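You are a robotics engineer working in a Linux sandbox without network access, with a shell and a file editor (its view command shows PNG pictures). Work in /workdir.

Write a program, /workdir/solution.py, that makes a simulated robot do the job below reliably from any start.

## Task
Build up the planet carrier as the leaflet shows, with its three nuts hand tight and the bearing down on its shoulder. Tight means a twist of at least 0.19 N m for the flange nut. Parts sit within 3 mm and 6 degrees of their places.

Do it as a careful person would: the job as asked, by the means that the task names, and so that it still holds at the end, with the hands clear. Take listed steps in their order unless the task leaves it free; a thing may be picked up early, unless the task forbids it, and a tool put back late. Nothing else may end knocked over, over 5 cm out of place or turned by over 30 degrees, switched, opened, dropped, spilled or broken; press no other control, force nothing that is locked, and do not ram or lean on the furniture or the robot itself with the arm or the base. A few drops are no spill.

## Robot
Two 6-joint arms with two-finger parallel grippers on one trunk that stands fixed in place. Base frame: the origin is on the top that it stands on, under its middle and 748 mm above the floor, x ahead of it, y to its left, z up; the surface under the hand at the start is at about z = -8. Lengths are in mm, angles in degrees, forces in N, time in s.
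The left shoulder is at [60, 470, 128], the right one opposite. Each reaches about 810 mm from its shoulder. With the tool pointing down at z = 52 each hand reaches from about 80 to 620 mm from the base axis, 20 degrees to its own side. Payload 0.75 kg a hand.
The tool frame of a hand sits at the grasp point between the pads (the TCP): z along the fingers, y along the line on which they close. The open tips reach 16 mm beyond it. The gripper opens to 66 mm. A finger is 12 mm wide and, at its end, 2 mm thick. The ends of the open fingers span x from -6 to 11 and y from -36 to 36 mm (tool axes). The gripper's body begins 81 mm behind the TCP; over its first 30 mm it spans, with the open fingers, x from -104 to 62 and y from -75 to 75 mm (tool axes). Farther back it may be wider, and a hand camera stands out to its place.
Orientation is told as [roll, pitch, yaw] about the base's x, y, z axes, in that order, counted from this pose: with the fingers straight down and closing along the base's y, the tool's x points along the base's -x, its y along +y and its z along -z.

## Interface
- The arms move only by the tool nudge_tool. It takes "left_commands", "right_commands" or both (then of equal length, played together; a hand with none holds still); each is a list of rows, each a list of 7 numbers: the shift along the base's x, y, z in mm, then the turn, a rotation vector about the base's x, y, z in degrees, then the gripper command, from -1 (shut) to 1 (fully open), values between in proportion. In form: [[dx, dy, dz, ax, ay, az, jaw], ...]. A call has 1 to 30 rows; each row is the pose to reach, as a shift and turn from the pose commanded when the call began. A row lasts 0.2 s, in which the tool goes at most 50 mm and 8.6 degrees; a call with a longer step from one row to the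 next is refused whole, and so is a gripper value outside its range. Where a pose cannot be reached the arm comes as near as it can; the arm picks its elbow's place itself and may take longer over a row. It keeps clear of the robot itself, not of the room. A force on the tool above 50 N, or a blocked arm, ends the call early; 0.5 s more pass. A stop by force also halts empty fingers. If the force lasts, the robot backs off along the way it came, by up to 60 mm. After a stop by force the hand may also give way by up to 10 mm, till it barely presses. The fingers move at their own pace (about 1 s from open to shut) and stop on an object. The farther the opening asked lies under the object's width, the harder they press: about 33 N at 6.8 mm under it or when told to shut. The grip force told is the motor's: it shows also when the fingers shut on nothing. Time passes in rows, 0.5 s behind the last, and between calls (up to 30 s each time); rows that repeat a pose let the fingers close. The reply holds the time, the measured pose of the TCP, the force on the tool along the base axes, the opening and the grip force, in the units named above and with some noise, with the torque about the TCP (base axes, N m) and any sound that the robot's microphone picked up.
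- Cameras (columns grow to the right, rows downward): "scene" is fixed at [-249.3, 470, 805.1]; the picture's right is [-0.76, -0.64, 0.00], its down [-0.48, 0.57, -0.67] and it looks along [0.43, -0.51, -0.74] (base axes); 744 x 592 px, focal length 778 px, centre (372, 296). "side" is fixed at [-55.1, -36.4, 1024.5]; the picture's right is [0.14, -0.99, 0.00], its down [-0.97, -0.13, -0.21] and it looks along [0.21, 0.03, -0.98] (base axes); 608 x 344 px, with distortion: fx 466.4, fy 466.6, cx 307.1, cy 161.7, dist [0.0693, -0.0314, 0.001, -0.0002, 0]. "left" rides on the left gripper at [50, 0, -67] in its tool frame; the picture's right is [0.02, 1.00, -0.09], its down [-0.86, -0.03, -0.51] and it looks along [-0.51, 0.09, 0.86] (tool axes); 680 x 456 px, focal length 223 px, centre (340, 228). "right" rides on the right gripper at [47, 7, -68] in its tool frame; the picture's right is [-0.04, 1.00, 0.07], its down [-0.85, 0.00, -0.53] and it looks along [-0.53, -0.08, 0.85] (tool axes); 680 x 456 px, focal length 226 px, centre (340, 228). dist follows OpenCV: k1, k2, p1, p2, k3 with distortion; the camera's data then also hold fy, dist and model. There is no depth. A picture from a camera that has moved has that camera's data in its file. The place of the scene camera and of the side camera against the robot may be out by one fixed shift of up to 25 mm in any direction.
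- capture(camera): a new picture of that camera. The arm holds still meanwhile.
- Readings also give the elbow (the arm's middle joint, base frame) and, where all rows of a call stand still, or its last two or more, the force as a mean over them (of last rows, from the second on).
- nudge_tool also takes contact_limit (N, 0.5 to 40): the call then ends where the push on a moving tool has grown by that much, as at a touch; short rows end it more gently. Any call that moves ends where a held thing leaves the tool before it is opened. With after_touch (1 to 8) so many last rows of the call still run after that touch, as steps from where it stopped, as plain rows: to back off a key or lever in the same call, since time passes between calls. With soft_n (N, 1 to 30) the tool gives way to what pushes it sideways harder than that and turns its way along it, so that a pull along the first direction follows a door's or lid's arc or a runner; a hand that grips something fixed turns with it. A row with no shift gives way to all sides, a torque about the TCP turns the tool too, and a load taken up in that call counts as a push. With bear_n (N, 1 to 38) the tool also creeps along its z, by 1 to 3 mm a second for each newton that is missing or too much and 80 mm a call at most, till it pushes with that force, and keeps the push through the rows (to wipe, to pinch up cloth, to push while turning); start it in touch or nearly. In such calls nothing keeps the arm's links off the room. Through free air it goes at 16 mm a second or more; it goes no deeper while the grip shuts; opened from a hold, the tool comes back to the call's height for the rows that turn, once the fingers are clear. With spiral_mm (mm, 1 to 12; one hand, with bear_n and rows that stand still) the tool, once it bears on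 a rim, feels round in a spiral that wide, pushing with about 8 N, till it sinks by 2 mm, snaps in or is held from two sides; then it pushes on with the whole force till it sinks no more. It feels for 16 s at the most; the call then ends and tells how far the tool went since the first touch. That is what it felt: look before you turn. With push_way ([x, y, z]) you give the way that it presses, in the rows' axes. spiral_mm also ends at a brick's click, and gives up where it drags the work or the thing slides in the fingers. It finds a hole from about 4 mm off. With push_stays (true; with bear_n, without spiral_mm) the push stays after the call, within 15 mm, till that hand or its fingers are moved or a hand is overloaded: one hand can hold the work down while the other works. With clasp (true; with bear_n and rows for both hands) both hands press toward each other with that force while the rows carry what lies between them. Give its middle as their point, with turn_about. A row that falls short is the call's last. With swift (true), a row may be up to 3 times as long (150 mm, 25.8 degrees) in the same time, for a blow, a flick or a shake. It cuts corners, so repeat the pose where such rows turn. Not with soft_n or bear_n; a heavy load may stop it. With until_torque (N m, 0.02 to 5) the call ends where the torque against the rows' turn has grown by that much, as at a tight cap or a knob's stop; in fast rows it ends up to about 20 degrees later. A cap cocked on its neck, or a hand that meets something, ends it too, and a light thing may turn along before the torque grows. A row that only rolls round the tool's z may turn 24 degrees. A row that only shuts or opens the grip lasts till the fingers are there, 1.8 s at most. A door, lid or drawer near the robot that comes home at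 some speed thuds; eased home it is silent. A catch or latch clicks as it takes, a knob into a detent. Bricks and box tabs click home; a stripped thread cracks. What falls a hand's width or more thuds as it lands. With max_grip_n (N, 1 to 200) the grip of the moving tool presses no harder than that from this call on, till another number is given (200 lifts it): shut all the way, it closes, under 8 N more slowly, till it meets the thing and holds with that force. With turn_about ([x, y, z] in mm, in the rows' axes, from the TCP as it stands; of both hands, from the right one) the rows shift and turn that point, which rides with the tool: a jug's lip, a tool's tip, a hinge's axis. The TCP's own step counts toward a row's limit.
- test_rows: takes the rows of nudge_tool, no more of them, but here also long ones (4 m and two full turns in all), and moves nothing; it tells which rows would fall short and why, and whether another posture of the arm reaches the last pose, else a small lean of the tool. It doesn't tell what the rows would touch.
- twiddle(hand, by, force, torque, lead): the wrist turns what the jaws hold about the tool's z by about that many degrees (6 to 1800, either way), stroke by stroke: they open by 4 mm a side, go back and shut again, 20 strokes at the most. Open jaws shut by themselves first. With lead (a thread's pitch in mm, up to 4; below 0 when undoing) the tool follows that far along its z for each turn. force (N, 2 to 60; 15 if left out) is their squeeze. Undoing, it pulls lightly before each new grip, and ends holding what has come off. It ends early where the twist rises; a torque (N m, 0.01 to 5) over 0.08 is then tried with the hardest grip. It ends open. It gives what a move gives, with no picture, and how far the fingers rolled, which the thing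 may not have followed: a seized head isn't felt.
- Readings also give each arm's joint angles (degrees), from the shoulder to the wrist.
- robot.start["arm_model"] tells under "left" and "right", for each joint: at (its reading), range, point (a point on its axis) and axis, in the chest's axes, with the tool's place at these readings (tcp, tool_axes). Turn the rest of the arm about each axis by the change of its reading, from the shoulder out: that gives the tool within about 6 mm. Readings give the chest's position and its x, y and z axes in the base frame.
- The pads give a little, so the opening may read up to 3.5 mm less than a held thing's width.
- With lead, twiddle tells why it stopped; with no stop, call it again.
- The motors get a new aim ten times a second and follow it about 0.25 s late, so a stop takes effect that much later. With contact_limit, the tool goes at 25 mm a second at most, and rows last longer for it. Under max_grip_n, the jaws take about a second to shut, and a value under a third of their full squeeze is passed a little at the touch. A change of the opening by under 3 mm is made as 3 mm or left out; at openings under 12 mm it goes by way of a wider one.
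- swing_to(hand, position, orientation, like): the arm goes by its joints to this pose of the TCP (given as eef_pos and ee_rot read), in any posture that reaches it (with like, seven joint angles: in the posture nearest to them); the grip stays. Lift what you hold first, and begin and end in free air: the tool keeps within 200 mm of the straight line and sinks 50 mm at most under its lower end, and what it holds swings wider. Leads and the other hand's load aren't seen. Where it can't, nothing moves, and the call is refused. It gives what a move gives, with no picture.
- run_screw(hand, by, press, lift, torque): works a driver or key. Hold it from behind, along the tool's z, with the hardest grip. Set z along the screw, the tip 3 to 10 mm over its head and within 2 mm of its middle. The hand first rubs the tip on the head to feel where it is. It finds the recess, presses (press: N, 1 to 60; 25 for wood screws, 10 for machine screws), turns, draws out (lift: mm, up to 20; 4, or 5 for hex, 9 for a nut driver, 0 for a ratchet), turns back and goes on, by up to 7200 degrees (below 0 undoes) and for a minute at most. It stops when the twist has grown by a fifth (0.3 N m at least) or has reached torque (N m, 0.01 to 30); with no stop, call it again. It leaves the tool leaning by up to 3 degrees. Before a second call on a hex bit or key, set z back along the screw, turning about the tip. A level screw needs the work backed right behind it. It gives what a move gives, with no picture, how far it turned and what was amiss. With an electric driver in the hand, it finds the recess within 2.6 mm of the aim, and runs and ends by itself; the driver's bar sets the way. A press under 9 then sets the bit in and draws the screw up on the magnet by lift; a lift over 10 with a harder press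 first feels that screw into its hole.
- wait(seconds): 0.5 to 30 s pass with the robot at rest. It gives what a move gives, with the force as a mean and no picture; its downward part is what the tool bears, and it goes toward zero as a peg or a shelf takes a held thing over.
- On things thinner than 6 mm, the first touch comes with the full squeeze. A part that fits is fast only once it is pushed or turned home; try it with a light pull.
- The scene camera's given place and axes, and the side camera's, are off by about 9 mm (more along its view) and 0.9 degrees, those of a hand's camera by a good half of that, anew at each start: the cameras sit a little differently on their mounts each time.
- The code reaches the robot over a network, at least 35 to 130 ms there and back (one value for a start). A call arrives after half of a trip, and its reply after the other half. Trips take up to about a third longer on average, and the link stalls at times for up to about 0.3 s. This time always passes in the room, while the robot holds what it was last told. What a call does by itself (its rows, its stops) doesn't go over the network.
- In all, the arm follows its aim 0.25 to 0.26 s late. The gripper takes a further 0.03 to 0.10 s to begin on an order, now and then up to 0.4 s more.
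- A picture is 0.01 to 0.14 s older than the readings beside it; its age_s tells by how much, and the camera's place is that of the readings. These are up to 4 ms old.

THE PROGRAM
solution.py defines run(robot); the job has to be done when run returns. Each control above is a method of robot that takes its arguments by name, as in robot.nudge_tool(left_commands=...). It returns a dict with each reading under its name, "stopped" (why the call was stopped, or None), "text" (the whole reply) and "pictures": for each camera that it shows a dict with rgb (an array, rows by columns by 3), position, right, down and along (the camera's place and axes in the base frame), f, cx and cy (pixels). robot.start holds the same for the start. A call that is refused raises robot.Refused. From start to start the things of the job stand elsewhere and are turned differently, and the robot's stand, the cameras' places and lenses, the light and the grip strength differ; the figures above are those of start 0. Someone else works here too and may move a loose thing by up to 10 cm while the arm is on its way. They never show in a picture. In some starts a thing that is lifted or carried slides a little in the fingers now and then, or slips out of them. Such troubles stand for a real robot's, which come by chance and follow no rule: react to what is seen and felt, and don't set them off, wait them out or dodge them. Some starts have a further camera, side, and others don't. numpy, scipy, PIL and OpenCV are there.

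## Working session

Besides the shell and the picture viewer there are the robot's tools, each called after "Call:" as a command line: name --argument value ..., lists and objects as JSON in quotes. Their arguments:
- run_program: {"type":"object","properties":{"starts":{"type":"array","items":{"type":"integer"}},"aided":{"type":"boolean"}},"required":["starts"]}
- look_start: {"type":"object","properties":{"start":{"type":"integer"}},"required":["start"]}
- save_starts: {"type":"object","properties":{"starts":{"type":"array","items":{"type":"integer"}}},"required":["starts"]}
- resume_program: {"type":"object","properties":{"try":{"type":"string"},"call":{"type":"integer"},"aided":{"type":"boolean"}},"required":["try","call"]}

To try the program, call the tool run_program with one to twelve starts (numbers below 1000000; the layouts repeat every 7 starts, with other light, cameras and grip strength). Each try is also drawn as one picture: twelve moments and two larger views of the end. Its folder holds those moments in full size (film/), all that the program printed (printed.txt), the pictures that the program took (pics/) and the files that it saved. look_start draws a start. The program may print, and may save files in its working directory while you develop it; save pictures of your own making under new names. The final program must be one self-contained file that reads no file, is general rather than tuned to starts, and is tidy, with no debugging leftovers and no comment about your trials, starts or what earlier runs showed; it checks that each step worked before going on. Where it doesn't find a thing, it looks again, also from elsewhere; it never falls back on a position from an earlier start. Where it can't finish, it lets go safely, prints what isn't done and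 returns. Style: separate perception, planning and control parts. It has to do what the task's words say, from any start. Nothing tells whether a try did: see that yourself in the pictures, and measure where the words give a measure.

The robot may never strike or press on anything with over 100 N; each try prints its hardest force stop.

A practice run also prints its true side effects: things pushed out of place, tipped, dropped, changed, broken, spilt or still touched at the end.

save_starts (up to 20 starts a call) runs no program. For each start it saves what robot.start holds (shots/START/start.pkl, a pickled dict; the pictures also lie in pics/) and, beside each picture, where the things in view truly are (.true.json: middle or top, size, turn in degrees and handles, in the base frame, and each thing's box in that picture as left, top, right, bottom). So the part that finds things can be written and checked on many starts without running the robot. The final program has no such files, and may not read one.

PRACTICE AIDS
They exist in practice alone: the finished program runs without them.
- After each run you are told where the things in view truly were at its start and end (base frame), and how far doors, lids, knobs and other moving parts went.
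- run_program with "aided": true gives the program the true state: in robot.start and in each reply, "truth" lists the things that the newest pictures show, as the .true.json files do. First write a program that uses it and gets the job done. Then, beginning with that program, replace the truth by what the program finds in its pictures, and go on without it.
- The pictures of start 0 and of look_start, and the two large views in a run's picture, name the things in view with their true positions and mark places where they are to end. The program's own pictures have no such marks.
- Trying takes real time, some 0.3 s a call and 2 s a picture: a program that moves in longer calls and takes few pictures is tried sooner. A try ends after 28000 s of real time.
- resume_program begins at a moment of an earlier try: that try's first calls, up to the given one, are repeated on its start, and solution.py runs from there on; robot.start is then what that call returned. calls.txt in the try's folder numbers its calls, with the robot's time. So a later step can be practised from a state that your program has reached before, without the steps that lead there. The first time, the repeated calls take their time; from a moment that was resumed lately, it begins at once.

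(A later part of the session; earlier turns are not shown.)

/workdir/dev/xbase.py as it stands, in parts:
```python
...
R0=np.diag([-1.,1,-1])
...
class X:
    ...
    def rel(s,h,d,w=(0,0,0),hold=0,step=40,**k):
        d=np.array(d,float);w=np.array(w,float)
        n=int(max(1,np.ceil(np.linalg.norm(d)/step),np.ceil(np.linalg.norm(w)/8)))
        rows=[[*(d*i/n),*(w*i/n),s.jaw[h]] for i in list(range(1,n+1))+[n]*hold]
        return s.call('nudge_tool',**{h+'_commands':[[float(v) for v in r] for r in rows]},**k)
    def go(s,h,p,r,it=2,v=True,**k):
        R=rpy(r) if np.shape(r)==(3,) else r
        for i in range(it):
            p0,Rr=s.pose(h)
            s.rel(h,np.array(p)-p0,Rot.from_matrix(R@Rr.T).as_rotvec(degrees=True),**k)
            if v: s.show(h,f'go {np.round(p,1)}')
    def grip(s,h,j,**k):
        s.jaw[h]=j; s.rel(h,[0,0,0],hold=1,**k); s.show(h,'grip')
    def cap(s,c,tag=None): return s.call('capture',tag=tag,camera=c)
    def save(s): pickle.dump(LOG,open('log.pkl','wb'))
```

Call:
run_program --starts '[0]' --aided true

```text
start 0: the program ran to its end; ended at 65 s after 76 calls; force stops 0; side effects: none; picture: runs/003_start0/film.png
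truly, at the start (base frame, mm): planet pin middle [13.0, 131.0, 15.0], turned -48.0 degrees; flanged bush middle [65.0, 132.0, 6.0], turned -73.0 degrees; planet gear middle [268.0, 180.0, 4.0], turned -90.0 degrees; planet pin middle [25.0, 200.0, 15.0], turned -117.0 degrees; flanged bush middle [164.0, 147.0, 6.0], turned -113.0 degrees; planet gear middle [240.0, 276.0, 4.0], turned -117.0 degrees; planet pin middle [83.0, 243.0, 15.0], turned -98.0 degrees; flanged bush middle [142.0, 235.0, 6.0], turned -108.0 degrees; planet gear middle [272.0, 342.0, 4.0], turned -28.0 degrees; carrier cover middle [206.0, -212.0, 13.0], turned -66.0 degrees; blue-sealed bearing middle [185.0, -370.0, -1.0], turned -119.0 degrees; flange nut middle [17.0, -185.0, -1.0], turned -105.0 degrees; flange nut middle [71.0, -242.0, -1.0], turned -97.0 degrees; flange nut middle [68.0, -292.0, -1.0], turned -85.0 degrees; leaflet middle [485.0, 49.0, 129.0], turned -82.0 degrees; planet carrier middle [183.0, -40.0, 25.0], turned -130.0 degrees
truly, at the end (base frame, mm): planet pin middle [13.0, 131.0, 15.0], turned -48.0 degrees; flanged bush middle [65.0, 132.0, 6.0], turned -73.0 degrees; planet gear middle [268.0, 180.0, 4.0], turned -90.0 degrees; planet pin middle [25.0, 200.0, 15.0], turned -117.0 degrees; flanged bush middle [164.0, 147.0, 6.0], turned -113.0 degrees; planet gear middle [240.0, 276.0, 4.0], turned -117.0 degrees; planet pin middle [83.0, 243.0, 15.0], turned -98.0 degrees; flanged bush middle [142.0, 235.0, 6.0], turned -108.0 degrees; planet gear middle [272.0, 342.0, 4.0], turned -28.0 degrees; carrier cover middle [206.0, -212.0, 13.0], turned -66.0 degrees; blue-sealed bearing middle [185.0, -370.0, -1.0], turned -119.0 degrees; flange nut middle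 [17.0, -185.0, -1.0], turned -105.0 degrees; flange nut middle [71.0, -242.0, -1.0], turned -97.0 degrees; flange nut middle [68.0, -292.0, -1.0], turned -85.0 degrees; planet carrier middle [183.0, -40.0, 25.0], turned -130.0 degrees; leaflet middle [485.0, 49.0, 129.0], turned -82.0 degrees
8, 30.2, 0.0, 66.8, 0.1, 82.5, 5.2] None
70 dz -1 t 59.0 [182.8, -16.8, 120.9] [-0.1, -0.6, -70.5] F [0.9, -1.0, 2.1] T [0.05, 0.03, -0.03] o 65.5 0.0 q [75.8, 30.2, 0.0, 66.9, 0.1, 82.3, 5.2] None
71 go [ 206 -212  100] t 61.6 [206.7, -213.1, 98.1] [0.7, 0.8, 59.5] F [1.7, 0.0, 0.3] T [-0.01, 0.05, -0.05] o 65.9 0.1 q [59.8, -5.5, 0.0, 122.1, 0.8, 64.3, 0.0] None
72 go [ 206 -212  100] t 62.4 [205.6, -212.2, 96.9] [0.2, 0.6, 60.4] F [1.0, 2.1, 0.7] T [0.0, 0.05, 0.02] o 65.9 0.0 q [60.4, -5.5, 0.0, 122.4, 0.3, 63.7, -0.2] None
74 go [  71 -242   60] t 64.0 [73.0, -242.2, 62.8] [-0.7, 0.0, 60.3] F [0.5, 2.9, 0.4] T [0.01, 0.0, 0.03] o 65.9 0.1 q [87.3, -14.4, 0.0, 139.2, -0.8, 55.7, 27.4] None
75 go [  71 -242   60] t 64.8 [71.9, -241.9, 61.2] [-0.2, -0.7, 60.0] F [1.2, 0.8, 0.4] T [-0.03, -0.02, 0.05] o 65.9 0.1 q [87.4, -14.8, 0.0, 139.8, -0.5, 54.5, 27.7] None
[('nudge_tool', 0.72), ('nudge_tool', 0.4), ('nudge_tool', 0.38), ('nudge_tool', 0.89), ('nudge_tool', 0.4), ('nudge_tool', 0.55), ('capture', 0.4), ('capture', 0.37), ('capture', 0.47), ('nudge_tool', 0.68), ('nudge_tool', 0.39), ('capture', 0.45), ('nudge_tool', 1.01), ('nudge_tool', 0.39), ('capture', 0.54), ('nudge_tool', 0.74), ('nudge_tool', 0.4), ('capture', 0.44), ('capture', 0.47), ('nudge_tool', 1.16), ('nudge_tool', 0.41), ('capture', 0.46), ('nudge_tool', 0.99), ('nudge_tool', 0.56), ('capture', 0.42), ('nudge_tool', 0.66), ('capture', 0.39), ('nudge_tool', 0.66), ('capture', 0.39), ('capture', 0.48), ('nudge_tool',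 0.81), ('nudge_tool', 0.4), ('nudge_tool', 0.38), ('nudge_tool', 0.38), ('nudge_tool', 0.39), ('nudge_tool', 0.52), ('nudge_tool', 0.38), ('nudge_tool', 0.38), ('nudge_tool', 0.38), ('nudge_tool', 0.38), ('nudge_tool', 0.38), ('nudge_tool', 0.38), ('nudge_tool', 0.52), ('nudge_tool', 0.38), ('nudge_tool', 0.37), ('nudge_tool', 0.37), ('nudge_tool', 0.38), ('nudge_tool', 0.38), ('nudge_tool', 0.39), ('nudge_tool', 0.52), ('nudge_tool', 0.38), ('nudge_tool', 0.38), ('nudge_tool', 0.38), ('nudge_tool', 0.37), ('nudge_tool', 0.38), ('nudge_tool', 0.39), ('nudge_tool', 0.52), ('nudge_tool', 0.38), ('nudge_tool', 0.39), ('nudge_tool', 0.38), ('nudge_tool', 0.38), ('nudge_tool', 0.37), ('nudge_tool', 0.38), ('nudge_tool', 0.53), ('nudge_tool', 0.38), ('nudge_tool', 0.38), ('nudge_tool', 0.37), ('nudge_tool', 0.38), ('nudge_tool', 0.37), ('nudge_tool', 0.39), ('nudge_tool', 1.32), ('nudge_tool', 0.39), ('capture', 0.46), ('nudge_tool', 0.7), ('nudge_tool', 0.4), ('capture', 0.51)]
```

```bash
cd /workdir; ls runs/003_start0 runs/003_start0/pics | head -70 | tr '\n' ' '; cut -c1-330 runs/003_start0/printed.txt | head -62 | cut -c1-260; grep -E ' d[xyz] ' runs/003_start0/printed.txt | cut -d' ' -f2,3,6-15
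```

```text
runs/003_start0: calls.txt film film.png log.pkl pics printed.txt solution.py  runs/003_start0/pics: 000_left.json 000_left.png 000_right.json 000_right.png 000_scene.json 000_scene.png 000_side.json 000_side.png 008_left.json 008_left.png 009_right.json 009_right.png 010_scene.json 010_scene.png 013_left.json 013_left.png 017_left.json 017_left.png 020_right.json 020_right.png 021_scene.json 021_scene.png 024_left.json 024_left.png 028_left.json 028_left.png 030_left.json 030_left.png 032_left.json 032_left.png 033_scene.json 033_scene.png 082_right.json 082_right.png 086_right.json 086_right.png /workdir/runs/003_start0 ['Refused', 'start']
['stopped', 'text', 'time_s', 'left_eef_pos', 'left_ee_rot', 'left_ft_force', 'left_torque', 'left_opening', 'left_grasp_force', 'left_joint angles', 'left_elbow', 'right_eef_pos', 'right_ee_rot', 'right_ft_force', 'right_torque', 'right_opening', 'right_grasp
1 go [230 230 230] t 1.4 [232.0, 229.3, 232.3] [-0.2, -0.3, 0.2] F [2.5, -1.7, 1.9] T [-0.07, -0.02, 0.0] o 65.9 0.0 q [54.5, -12.2, 0.0, 102.6, -0.1, 89.3, 54.6] None
2 go [230 230 230] t 2.2 [229.6, 231.1, 229.7] [0.0, -0.1, 0.1] F [1.6, -2.7, 1.7] T [-0.02, 0.05, 0.0] o 65.9 0.1 q [54.7, -12.6, 0.0, 103.4, -0.1, 89.2, 54.7] None
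3 go [230 230 230] t 3.1 [228.7, 230.9, 229.9] [0.0, -0.1, -0.1] F [0.9, -0.7, 1.2] T [0.0, 0.04, -0.02] o 65.9 0.1 q [54.9, -12.6, 0.0, 103.4, -0.1, 89.1, 54.7] None
time_s: 3.1
left_eef_pos: [228.7, 230.9, 229.9]
left_ee_rot: [0.0, -0.1, -0.1]
left_ft_force: [0.9, -0.7, 1.2]
left_torque: [0.0, 0.04, -0.02]
left_opening: 65.9
left_grasp_force: 0.1
left_joint angles: [54.9, -12.6, 0.0, 103.4, -0.1, 89.1, 54.7]
left_elbow: [55.9, 475.9, 434.0]
right_eef_pos: [345.7, -59.7, 203.6]
right_ee_rot: [-1.0, 0.7, 0.5]
right_ft_force: [1.8, 3.8, 2.5]
right_torque: [-0.06, 0.04, 0.01]
right_opening: 65.9
right_grasp_force: 0.1
right_joint angles: [55.1, 31.9, 0.0, 48.1, 0.1, 101.2, 54.6]
right_elbow: [180.1, -298.0, 351.0]
left joints allow a turn about the tool's z of: [230.0, -120.0]
chest position: [0.0, -0.2, 128.0]
chest axes: [[1.0, 0.0, 0.0], [0.0, 1.0, 0.0], [0.0, 0.0, 1.0]]
['stopped', 'text', 'time_s', 'left_eef_pos', 'left_ee_rot', 'left_ft_force', 'left_torque', 'left_opening', 'left_grasp_force', 'left_joint angles', 'left_elbow', 'right_eef_pos', 'right_ee_rot', 'right_ft_force', 'right_torque', 'right_opening', 'right_grasp
4 go [ 230 -230  230] t 4.9 [229.6, -229.0, 236.0] [0.3, -0.3, 0.3] F [1.3, 2.2, 0.8] T [0.04, 0.01, -0.01] o 65.9 0.0 q [54.9, -12.5, 0.0, 102.1, 0.0, 90.0, 54.6] None
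5 go [ 230 -230  230] t 5.7 [229.6, -231.6, 231.8] [0.1, 0.2, -0.2] F [1.9, 2.1, 0.9] T [-0.05, 0.02, -0.05] o 65.9 0.0 q [54.4, -12.6, 0.0, 103.0, 0.2, 89.7, 54.6] None
6 go [ 230 -230  230] t 6.6 [230.7, -230.6, 231.6] [0.3, -0.2, -0.2] F [0.6, 1.1, 0.9] T [-0.01, 0.06, 0.03] o 65.9 0.0 q [54.4, -12.6, 0.0, 103.1, 0.1, 89.2, 54.6] None
taken
['stopped', 'text', 'taken', 'truth', 'pictures']
[{'name': 'planet pin', 'centre': [13.0, 131.0, 15.0], 'size': [17.0, 17.0, 46.0], 'yaw': -48.0, 'tilt': 0, 'foot_top_z': [-8.0, 39.0]}, {'name': 'flanged bush', 'centre': [65.0, 132.0, 6.0], 'size': [34.0, 34.0, 26.0], 'yaw': -73.0, 'tilt': 0, 'foot_top_z': [
10 go [200 100 200] t 8.4 [198.5, 103.6, 198.5] [0.8, -29.5, -0.9] F [-0.2, 3.4, -0.5] T [0.05, 0.04, -0.03] o 65.9 0.1 q [83.8, 2.8, 0.0, 97.2, -29.9, 78.5, 88.8] None
11 go [200 100 200] t 9.2 [201.4, 99.3, 200.3] [0.3, -30.4, 0.0] F [-1.0, 4.1, -1.2] T [0.02, 0.06, -0.05] o 65.9 0.1 q [83.8, 3.6, 0.0, 96.2, -30.9, 78.7, 89.6] None
13 go [150 230 200] t 11.6 [152.0, 222.5, 203.0] [0.3, 29.5, 1.4] F [1.7, -2.3, 0.2] T [-0.01, -0.06, 0.03] o 65.9 0.1 q [52.2, -8.1, 0.0, 109.0, 23.5, 97.2, 52.8] None
14 go [150 230 200] t 12.4 [148.7, 230.4, 199.9] [-0.2, 30.4, 0.0] F [2.0, -3.5, 0.6] T [0.07, -0.04, 0.05] o 65.9 0.1 q [51.5, -9.1, 0.0, 110.9, 23.7, 97.4, 50.5] None
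16 go [ 150 -230  200] t 14.1 [150.0, -229.1, 201.6] [0.0, 29.0, 0.0] F [-0.4, 0.3, 1.3] T [0.0, -0.07, -0.07] o 65.9 0.1 q [52.2, -9.3, 0.0, 110.4, 22.8, 97.2, 51.4] None
17 go [ 150 -230  200] t 14.9 [148.5, -230.5, 199.3] [-0.2, 30.3, 0.0] F [0.7, 0.5, 1.2] T [-0.07, -0.02, -0.07] o 65.9 0.1 q [51.8, -8.9, 0.0, 110.8, 23.4, 97.5, 50.7] None
20 go [150 230 200] t 17.6 [150.5, 233.5, 201.3] [-1.0, 0.6, -59.8] F [2.1, -2.3, 1.5] T [0.03, 0.06, 0.06] o 65.9 0.1 q [68.2, -19.5, 0.0, 115.1, 1.1, 84.8, 8.2] None
21 go [150 230 200] t 18.4 [149.3, 231.5, 201.0] [0.1, 0.0, -60.6] F [0.6, 0.3, 0.9] T [0.05, 0.03, -0.02] o 65.9 0.0 q [69.5, -19.5, 0.0, 115.2, -0.1, 84.3, 8.9] None
23 go [183 -10 120] t 20.6 [181.7, -6.6, 113.2] [0.3, 0.4, -69.5] F [-1.0, 5.2, -1.1] T [-0.01, 0.0, 0.07] o 65.9 0.0 q [75.8, 28.9, 0.0, 70.4, -0.2, 81.1, 6.3] None
24 go [183 -10 120] t 21.4 [182.4, -11.9, 119.6] [0.1, -0.1, -70.3] F [-1.4, 5.9, -1.5] T [-0.04, -0.03, 0.05] o 65.9 0.0 q [75.8, 29.5, 0.0, 68.2, -0.1, 82.3, 5.4] None
26 grip t 23.0 [182.4, -11.9, 119.7] [0.1, 0.2, -70.4] F [-1.3, 5.7, -1.6] T [-0.06, -0.01, 0.09] o 33.0 0.0 q [75.8, 29.7, 0.0, 67.8, -0.1, 82.7, 5.3] None
28 grip t 24.5 [182.6, -13.9, 119.6] [-0.1, -0.4, -70.4] F [0.8, -0.8, 0.7] T [0.04, 0.0, 0.04] o 0.0 25.6 q [75.8, 29.7, 0.0, 67.8, 0.1, 82.1, 5.3] None
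31 grip t 26.6 [182.6, -13.9, 119.6] [-0.1, -0.4, -70.6] F [-0.9, -0.7, 0.8] T [0.0, -0.02, 0.02] o 65.5 0.1 q [75.8, 29.7, 0.0, 67.8, 0.1, 82.1, 5.1] None
32 dx 1 t 27.5 [182.3, -12.8, 119.7] [-0.1, -0.1, -70.6] F [-1.1, 5.0, -0.5] T [-0.05, -0.01, 0.06] o 65.5 0.1 q [75.8, 29.7, 0.0, 67.9, 0.1, 82.4, 5.1] None
33 dx 1 t 28.3 [182.3, -12.6, 119.7] [-0.1, 0.0, -70.6] F [-0.5, 3.3, -0.1] T [0.0, -0.01, 0.05] o 65.5 0.0 q [75.8, 29.7, 0.0, 67.9, 0.1, 82.5, 5.1] None
34 dx 1 t 29.1 [182.6, -12.5, 119.7] [-0.1, 0.0, -70.7] F [-1.9, 4.5, -1.1] T [-0.03, -0.05, 0.05] o 65.5 0.0 q [75.7, 29.7, 0.0, 67.9, 0.1, 82.5, 5.0] None
35 dx 1 t 30.0 [184.3, -12.1, 120.7] [-0.1, -0.1, -70.7] F [-1.7, 5.2, -0.8] T [-0.06, -0.02, 0.03] o 65.5 0.0 q [75.5, 29.7, 0.0, 67.7, 0.1, 82.5, 4.8] None
36 dx 1 t 30.8 [185.4, -12.3, 120.6] [-0.1, -0.1, -70.7] F [-2.5, 5.8, -0.8] T [-0.05, -0.01, 0.05] o 65.5 0.1 q [75.4, 29.8, 0.0, 67.7, 0.1, 82.5, 4.6] None
37 dx -1 t 31.6 [185.6, -12.3, 120.6] [-0.1, -0.1, -70.7] F [-1.1, 3.2, -0.1] T [0.01, 0.0, 0.04] o 65.5 0.1 q [75.3, 29.8, 0.0, 67.6, 0.1, 82.5, 4.6] None
38 dx -1 t 32.5 [185.6, -12.3, 120.5] [-0.1, -0.1, -70.7] F [-1.9, 4.9, -0.3] T [-0.04, -0.01, 0.02] o 65.5 0.1 q [75.3, 29.8, 0.0, 67.6, 0.1, 82.5, 4.6] None
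39 dx -1 t 33.3 [185.6, -12.1, 120.5] [-0.1, -0.1, -70.7] F [-0.4, 4.1, -0.8] T [-0.05, 0.01, -0.05] o 65.5 0.1 q [75.3, 29.8, 0.0, 67.6, 0.1, 82.6, 4.6] None
40 dx -1 t 34.1 [185.6, -12.1, 120.5] [-0.1, -0.1, -70.7] F [-0.3, 3.7, -2.2] T [-0.05, 0.0, -0.05] o 65.5 0.1 q [75.3, 29.8, 0.0, 67.6, 0.1, 82.6, 4.6] None
41 dx -1 t 34.9 [185.5, -12.2, 120.5] [-0.1, -0.1, -70.7] F [0.1, 1.1, -0.5] T [-0.02, -0.02, -0.04] o 65.5 0.1 q [75.3, 29.8, 0.0, 67.6, 0.1, 82.6, 4.6] None
42 dx -1 t 35.8 [185.6, -12.6, 120.5] [-0.1, -0.2, -70.5] F [0.8, 0.3, 0.4] T [0.04, 0.04, -0.04] o 65.5 0.0 q [75.4, 29.8, 0.0, 67.6, 0.1, 82.5, 4.8] None
43 dx -1 t 36.6 [184.4, -13.5, 120.5] [-0.1, -0.2, -70.6] F [0.7, -0.4, 0.2] T [0.04, 0.01, -0.06] o 65.5 0.0 q [75.6, 29.8, 0.0, 67.6, 0.1, 82.4, 4.9] None
44 dx -1 t 37.4 [183.5, -13.6, 120.3] [-0.1, -0.3, -70.6] F [0.8, -2.5, 0.0] T [0.05, 0.02, -0.05] o 65.5 0.1 q [75.7, 29.8, 0.0, 67.6, 0.1, 82.4, 5.0] None
45 dy 1 t 38.3 [183.4, -13.1, 118.7] [-0.1, -0.1, -70.6] F [0.9, -3.6, 1.1] T [0.08, 0.02, -0.08] o 65.5 0.1 q [75.7, 29.8, 0.0, 67.9, 0.1, 82.2, 5.0] None
46 dy 1 t 39.1 [182.9, -11.9, 116.4] [0.0, 0.1, -70.6] F [1.6, -4.7, 0.6] T [0.05, -0.01, -0.04] o 65.5 0.0 q [75.7, 29.8, 0.0, 68.4, 0.1, 82.0, 5.1] None
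47 dy 1 t 39.9 [182.7, -11.3, 115.1] [0.0, 0.3, -70.6] F [2.0, -4.2, 0.2] T [0.06, 0.02, -0.05] o 65.5 0.1 q [75.7, 29.8, 0.0, 68.6, 0.1, 81.9, 5.1] None
48 dy 1 t 40.8 [182.5, -9.8, 112.9] [0.0, 0.6, -70.6] F [1.3, -5.8, -0.1] T [0.03, -0.01, -0.02] o 65.5 0.0 q [75.7, 29.8, 0.0, 69.0, 0.1, 81.8, 5.1] None
dx 1 [182.3, -12.8, 119.7] [-0.1, -0.1, -70.6] F [-1.1, 5.0, -0.5]
dx 1 [182.3, -12.6, 119.7] [-0.1, 0.0, -70.6] F [-0.5, 3.3, -0.1]
dx 1 [182.6, -12.5, 119.7] [-0.1, 0.0, -70.7] F [-1.9, 4.5, -1.1]
dx 1 [184.3, -12.1, 120.7] [-0.1, -0.1, -70.7] F [-1.7, 5.2, -0.8]
dx 1 [185.4, -12.3, 120.6] [-0.1, -0.1, -70.7] F [-2.5, 5.8, -0.8]
dx -1 [185.6, -12.3, 120.6] [-0.1, -0.1, -70.7] F [-1.1, 3.2, -0.1]
dx -1 [185.6, -12.3, 120.5] [-0.1, -0.1, -70.7] F [-1.9, 4.9, -0.3]
dx -1 [185.6, -12.1, 120.5] [-0.1, -0.1, -70.7] F [-0.4, 4.1, -0.8]
dx -1 [185.6, -12.1, 120.5] [-0.1, -0.1, -70.7] F [-0.3, 3.7, -2.2]
dx -1 [185.5, -12.2, 120.5] [-0.1, -0.1, -70.7] F [0.1, 1.1, -0.5]
dx -1 [185.6, -12.6, 120.5] [-0.1, -0.2, -70.5] F [0.8, 0.3, 0.4]
dx -1 [184.4, -13.5, 120.5] [-0.1, -0.2, -70.6] F [0.7, -0.4, 0.2]
dx -1 [183.5, -13.6, 120.3] [-0.1, -0.3, -70.6] F [0.8, -2.5, 0.0]
dy 1 [183.4, -13.1, 118.7] [-0.1, -0.1, -70.6] F [0.9, -3.6, 1.1]
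dy 1 [182.9, -11.9, 116.4] [0.0, 0.1, -70.6] F [1.6, -4.7, 0.6]
dy 1 [182.7, -11.3, 115.1] [0.0, 0.3, -70.6] F [2.0, -4.2, 0.2]
dy 1 [182.5, -9.8, 112.9] [0.0, 0.6, -70.6] F [1.3, -5.8, -0.1]
dy 1 [182.1, -8.7, 112.5] [0.0, 0.6, -70.6] F [2.1, -5.8, 0.8]
dy -1 [182.1, -8.4, 112.4] [0.0, 0.6, -70.6] F [0.3, -1.2, -1.5]
dy -1 [182.1, -8.4, 113.0] [0.0, 0.7, -70.6] F [-0.1, 1.7, -1.2]
dy -1 [182.3, -9.2, 115.0] [0.0, 0.5, -70.6] F [-1.0, 3.8, -1.8]
dy -1 [182.6, -10.6, 117.3] [0.0, 0.2, -70.6] F [-1.8, 4.0, -1.3]
dy -1 [182.7, -11.2, 118.2] [0.0, 0.1, -70.6] F [-2.1, 4.5, -1.0]
dy -1 [182.7, -12.0, 120.1] [-0.1, 0.0, -70.6] F [-0.6, 5.7, -0.9]
dy -1 [182.7, -13.1, 120.7] [-0.1, -0.1, -70.6] F [-0.4, 6.1, -1.7]
dy -1 [182.9, -14.0, 120.3] [-0.1, -0.1, -70.6] F [-1.2, 6.4, -0.8]
dz 1 [182.9, -14.9, 120.9] [-0.1, -0.1, -70.6] F [-0.9, 4.5, -0.2]
dz 1 [182.3, -14.8, 121.5] [-0.1, 0.0, -70.6] F [-0.9, 5.5, -1.9]
dz 1 [182.3, -14.7, 121.5] [-0.1, 0.0, -70.6] F [-0.8, 3.6, -0.9]
dz 1 [182.2, -15.0, 123.8] [-0.1, 0.0, -70.6] F [-0.5, 4.5, -0.4]
dz 1 [182.2, -15.0, 123.8] [-0.1, 0.0, -70.6] F [-1.2, 3.9, -0.4]
dz -1 [182.2, -15.1, 123.8] [-0.1, 0.0, -70.6] F [-0.5, 3.2, -0.8]
dz -1 [182.6, -15.4, 123.9] [-0.1, -0.2, -70.6] F [-0.6, 2.7, 1.0]
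dz -1 [182.7, -16.2, 123.7] [-0.1, -0.4, -70.6] F [0.9, 0.1, 0.8]
dz -1 [182.9, -16.6, 123.7] [-0.1, -0.5, -70.6] F [-0.4, -0.6, 1.5]
dz -1 [182.9, -16.6, 123.7] [-0.1, -0.5, -70.6] F [0.5, 0.1, 0.8]
dz -1 [182.8, -16.7, 122.0] [-0.1, -0.5, -70.6] F [1.2, -1.6, 0.9]
dz -1 [182.8, -16.7, 121.4] [-0.1, -0.6, -70.6] F [-0.1, -0.8, 1.9]
dz -1 [182.8, -16.8, 120.9] [-0.1, -0.6, -70.5] F [0.9, -1.0, 2.1]
```

```bash
cd /workdir && cat > dev/mont.py <<'E'
import sys,cv2,numpy as np
def mont(ims,cols,out=None,scale=1):
    h=max(i.shape[0] for i in ims);w=max(i.shape[1] for i in ims)
    rows=(len(ims)+cols-1)//cols
    m=np.zeros((rows*h,cols*w,3),np.uint8)
    for k,i in enumerate(ims):
        m[k//cols*h:k//cols*h+i.shape[0],k%cols*w:k%cols*w+i.shape[1]]=i
    if scale!=1: m=cv2.resize(m,None,fx=scale,fy=scale,interpolation=cv2.INTER_AREA if scale<1 else cv2.INTER_CUBIC)
    if out: cv2.imwrite(out,m)
    return m
if __name__=='__main__':
    mont([cv2.imread(f) for f in sys.argv[3:]],int(sys.argv[2]),sys.argv[1])
E
cd runs/003_start0/pics; python3 /workdir/dev/mont.py /workdir/tmp/a.png 2 013_left.png 017_left.png 020_right.png 028_left.png 032_left.png 082_right.png; python3 /workdir/dev/mont.py /workdir/tmp/b.png 2 086_right.png 030_left.png 021_scene.png 033_scene.png; head -20 ../calls.txt | cut -c1-200
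```

```text
1 1.4 s nudge_tool
2 2.2 s nudge_tool
3 3.1 s nudge_tool
4 4.9 s nudge_tool
5 5.7 s nudge_tool
6 6.6 s nudge_tool
7 6.7 s capture
8 6.8 s capture
9 7.0 s capture
10 8.4 s nudge_tool
11 9.2 s nudge_tool
12 9.3 s capture
13 11.6 s nudge_tool
14 12.4 s nudge_tool
15 12.5 s capture
16 14.1 s nudge_tool
17 14.9 s nudge_tool
18 15.0 s capture
19 15.2 s capture
20 17.6 s nudge_tool
```

View /workdir/tmp/a.png

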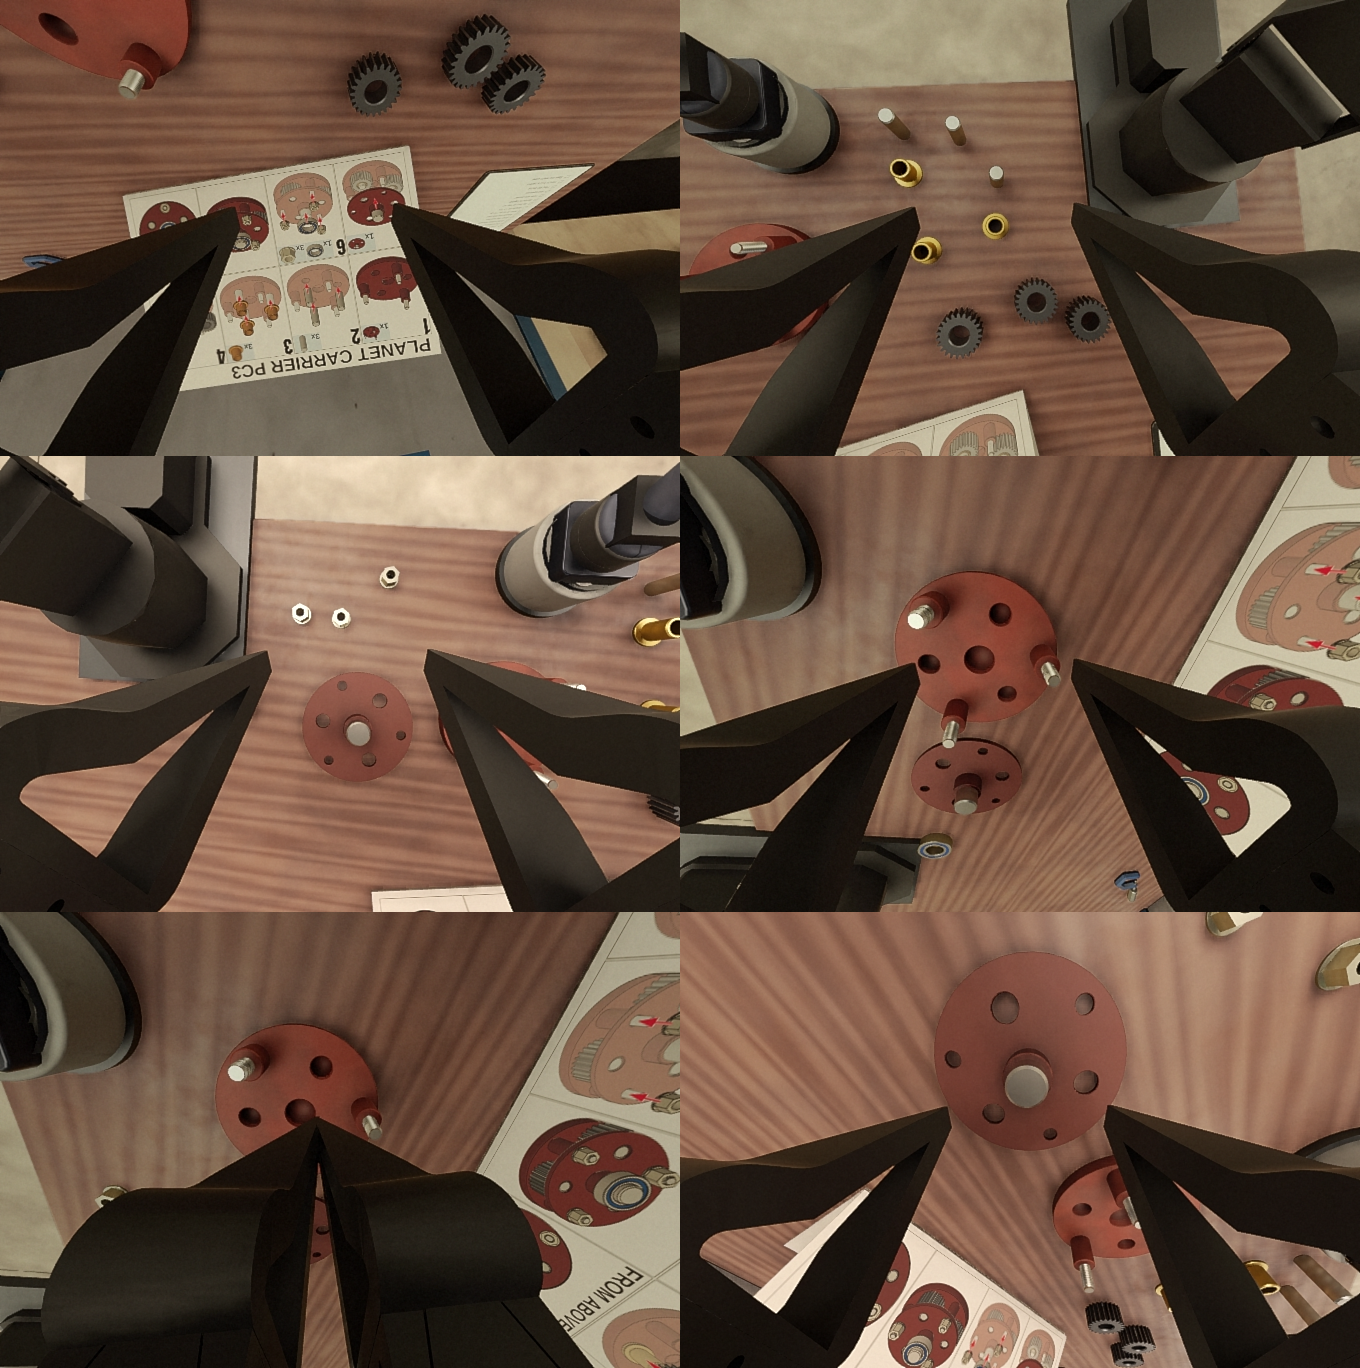

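View /workdir/tmp/b.png

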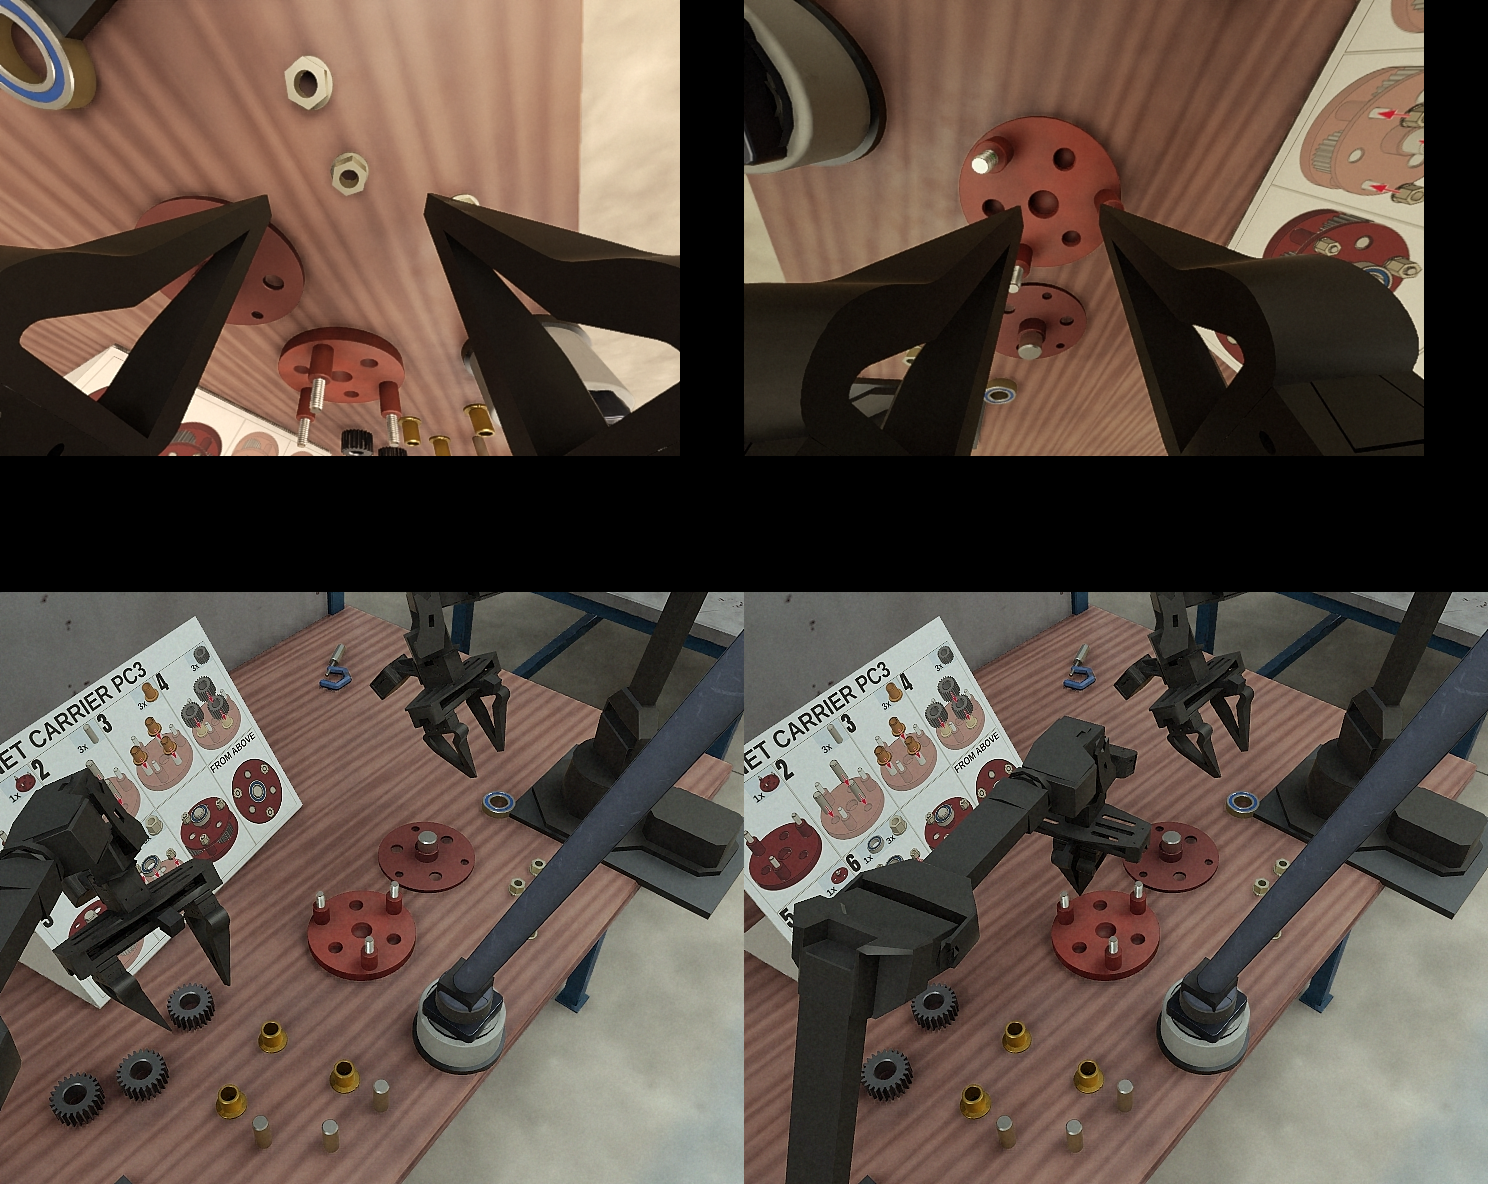

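```bash
cd /workdir
cat > dev/e2.py <<'E'
def run(robot):
    x=X(robot); rng=np.random.default_rng(1)
    T=robot.start['truth']
    def at(n): return [np.array(t['centre']) for t in T if n in t['name']]
    car=at('planet carrier')[0]; cov=at('cover')[0]
    def nat(h,p): return np.degrees(np.arctan2(p[1]-(470 if h=='left' else -470),p[0]-60))
    try:
        x.go('left',[200,250,200],[0,0,-55],it=1); x.go('right',[200,-250,200],[0,0,55],it=1)
        x.cap('scene')
        for h in ('left','right'):
            sg=1 if h=='left' else -1
            for j in (1,.5,0,-.5,-1,1):
                x.grip(h,j); x.cap(h,'jaw')
            for k in range(16):
                yaw=nat(h,car)+rng.uniform(-110,110)
                f=np.array([np.cos(np.radians(yaw)),np.sin(np.radians(yaw)),0])
                p=car*[1,1,0]+f*rng.uniform(20,50)+[0,sg*15,rng.uniform(95,140)]
                R=Rot.from_euler('xyz',[rng.uniform(-8,8),rng.uniform(-5,15),yaw],degrees=True).as_matrix()@R0
                x.go(h,p,R,it=1); x.cap(h,'carrier')
            things=(at('pin')[1:]+at('bush')[1:]+at('gear')[:2]) if h=='left' else (at('cover')*2+at('bearing')+at('nut')[1:])
            for c in things:
                for dy,z in ((-50,130),(0,85),(50,85)):
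                    yaw=nat(h,c)+dy+rng.uniform(-20,20)
                    f=np.array([np.cos(np.radians(yaw)),np.sin(np.radians(yaw)),0])
                    zz=z if (z>100 or c[2]>10 or h=='left') else 45
                    x.go(h,c*[1,1,0]+f*12+[0,0,zz],[0,0,yaw],it=1); x.cap(h,'part')
                x.rel(h,[0,0,60])
            x.go(h,[200,250*sg,200],[0,0,-55*sg],it=1); x.cap(h,'home')
    finally: x.save()
E
cat dev/xbase.py dev/e2.py > solution.py
```

```text
(no output)
```

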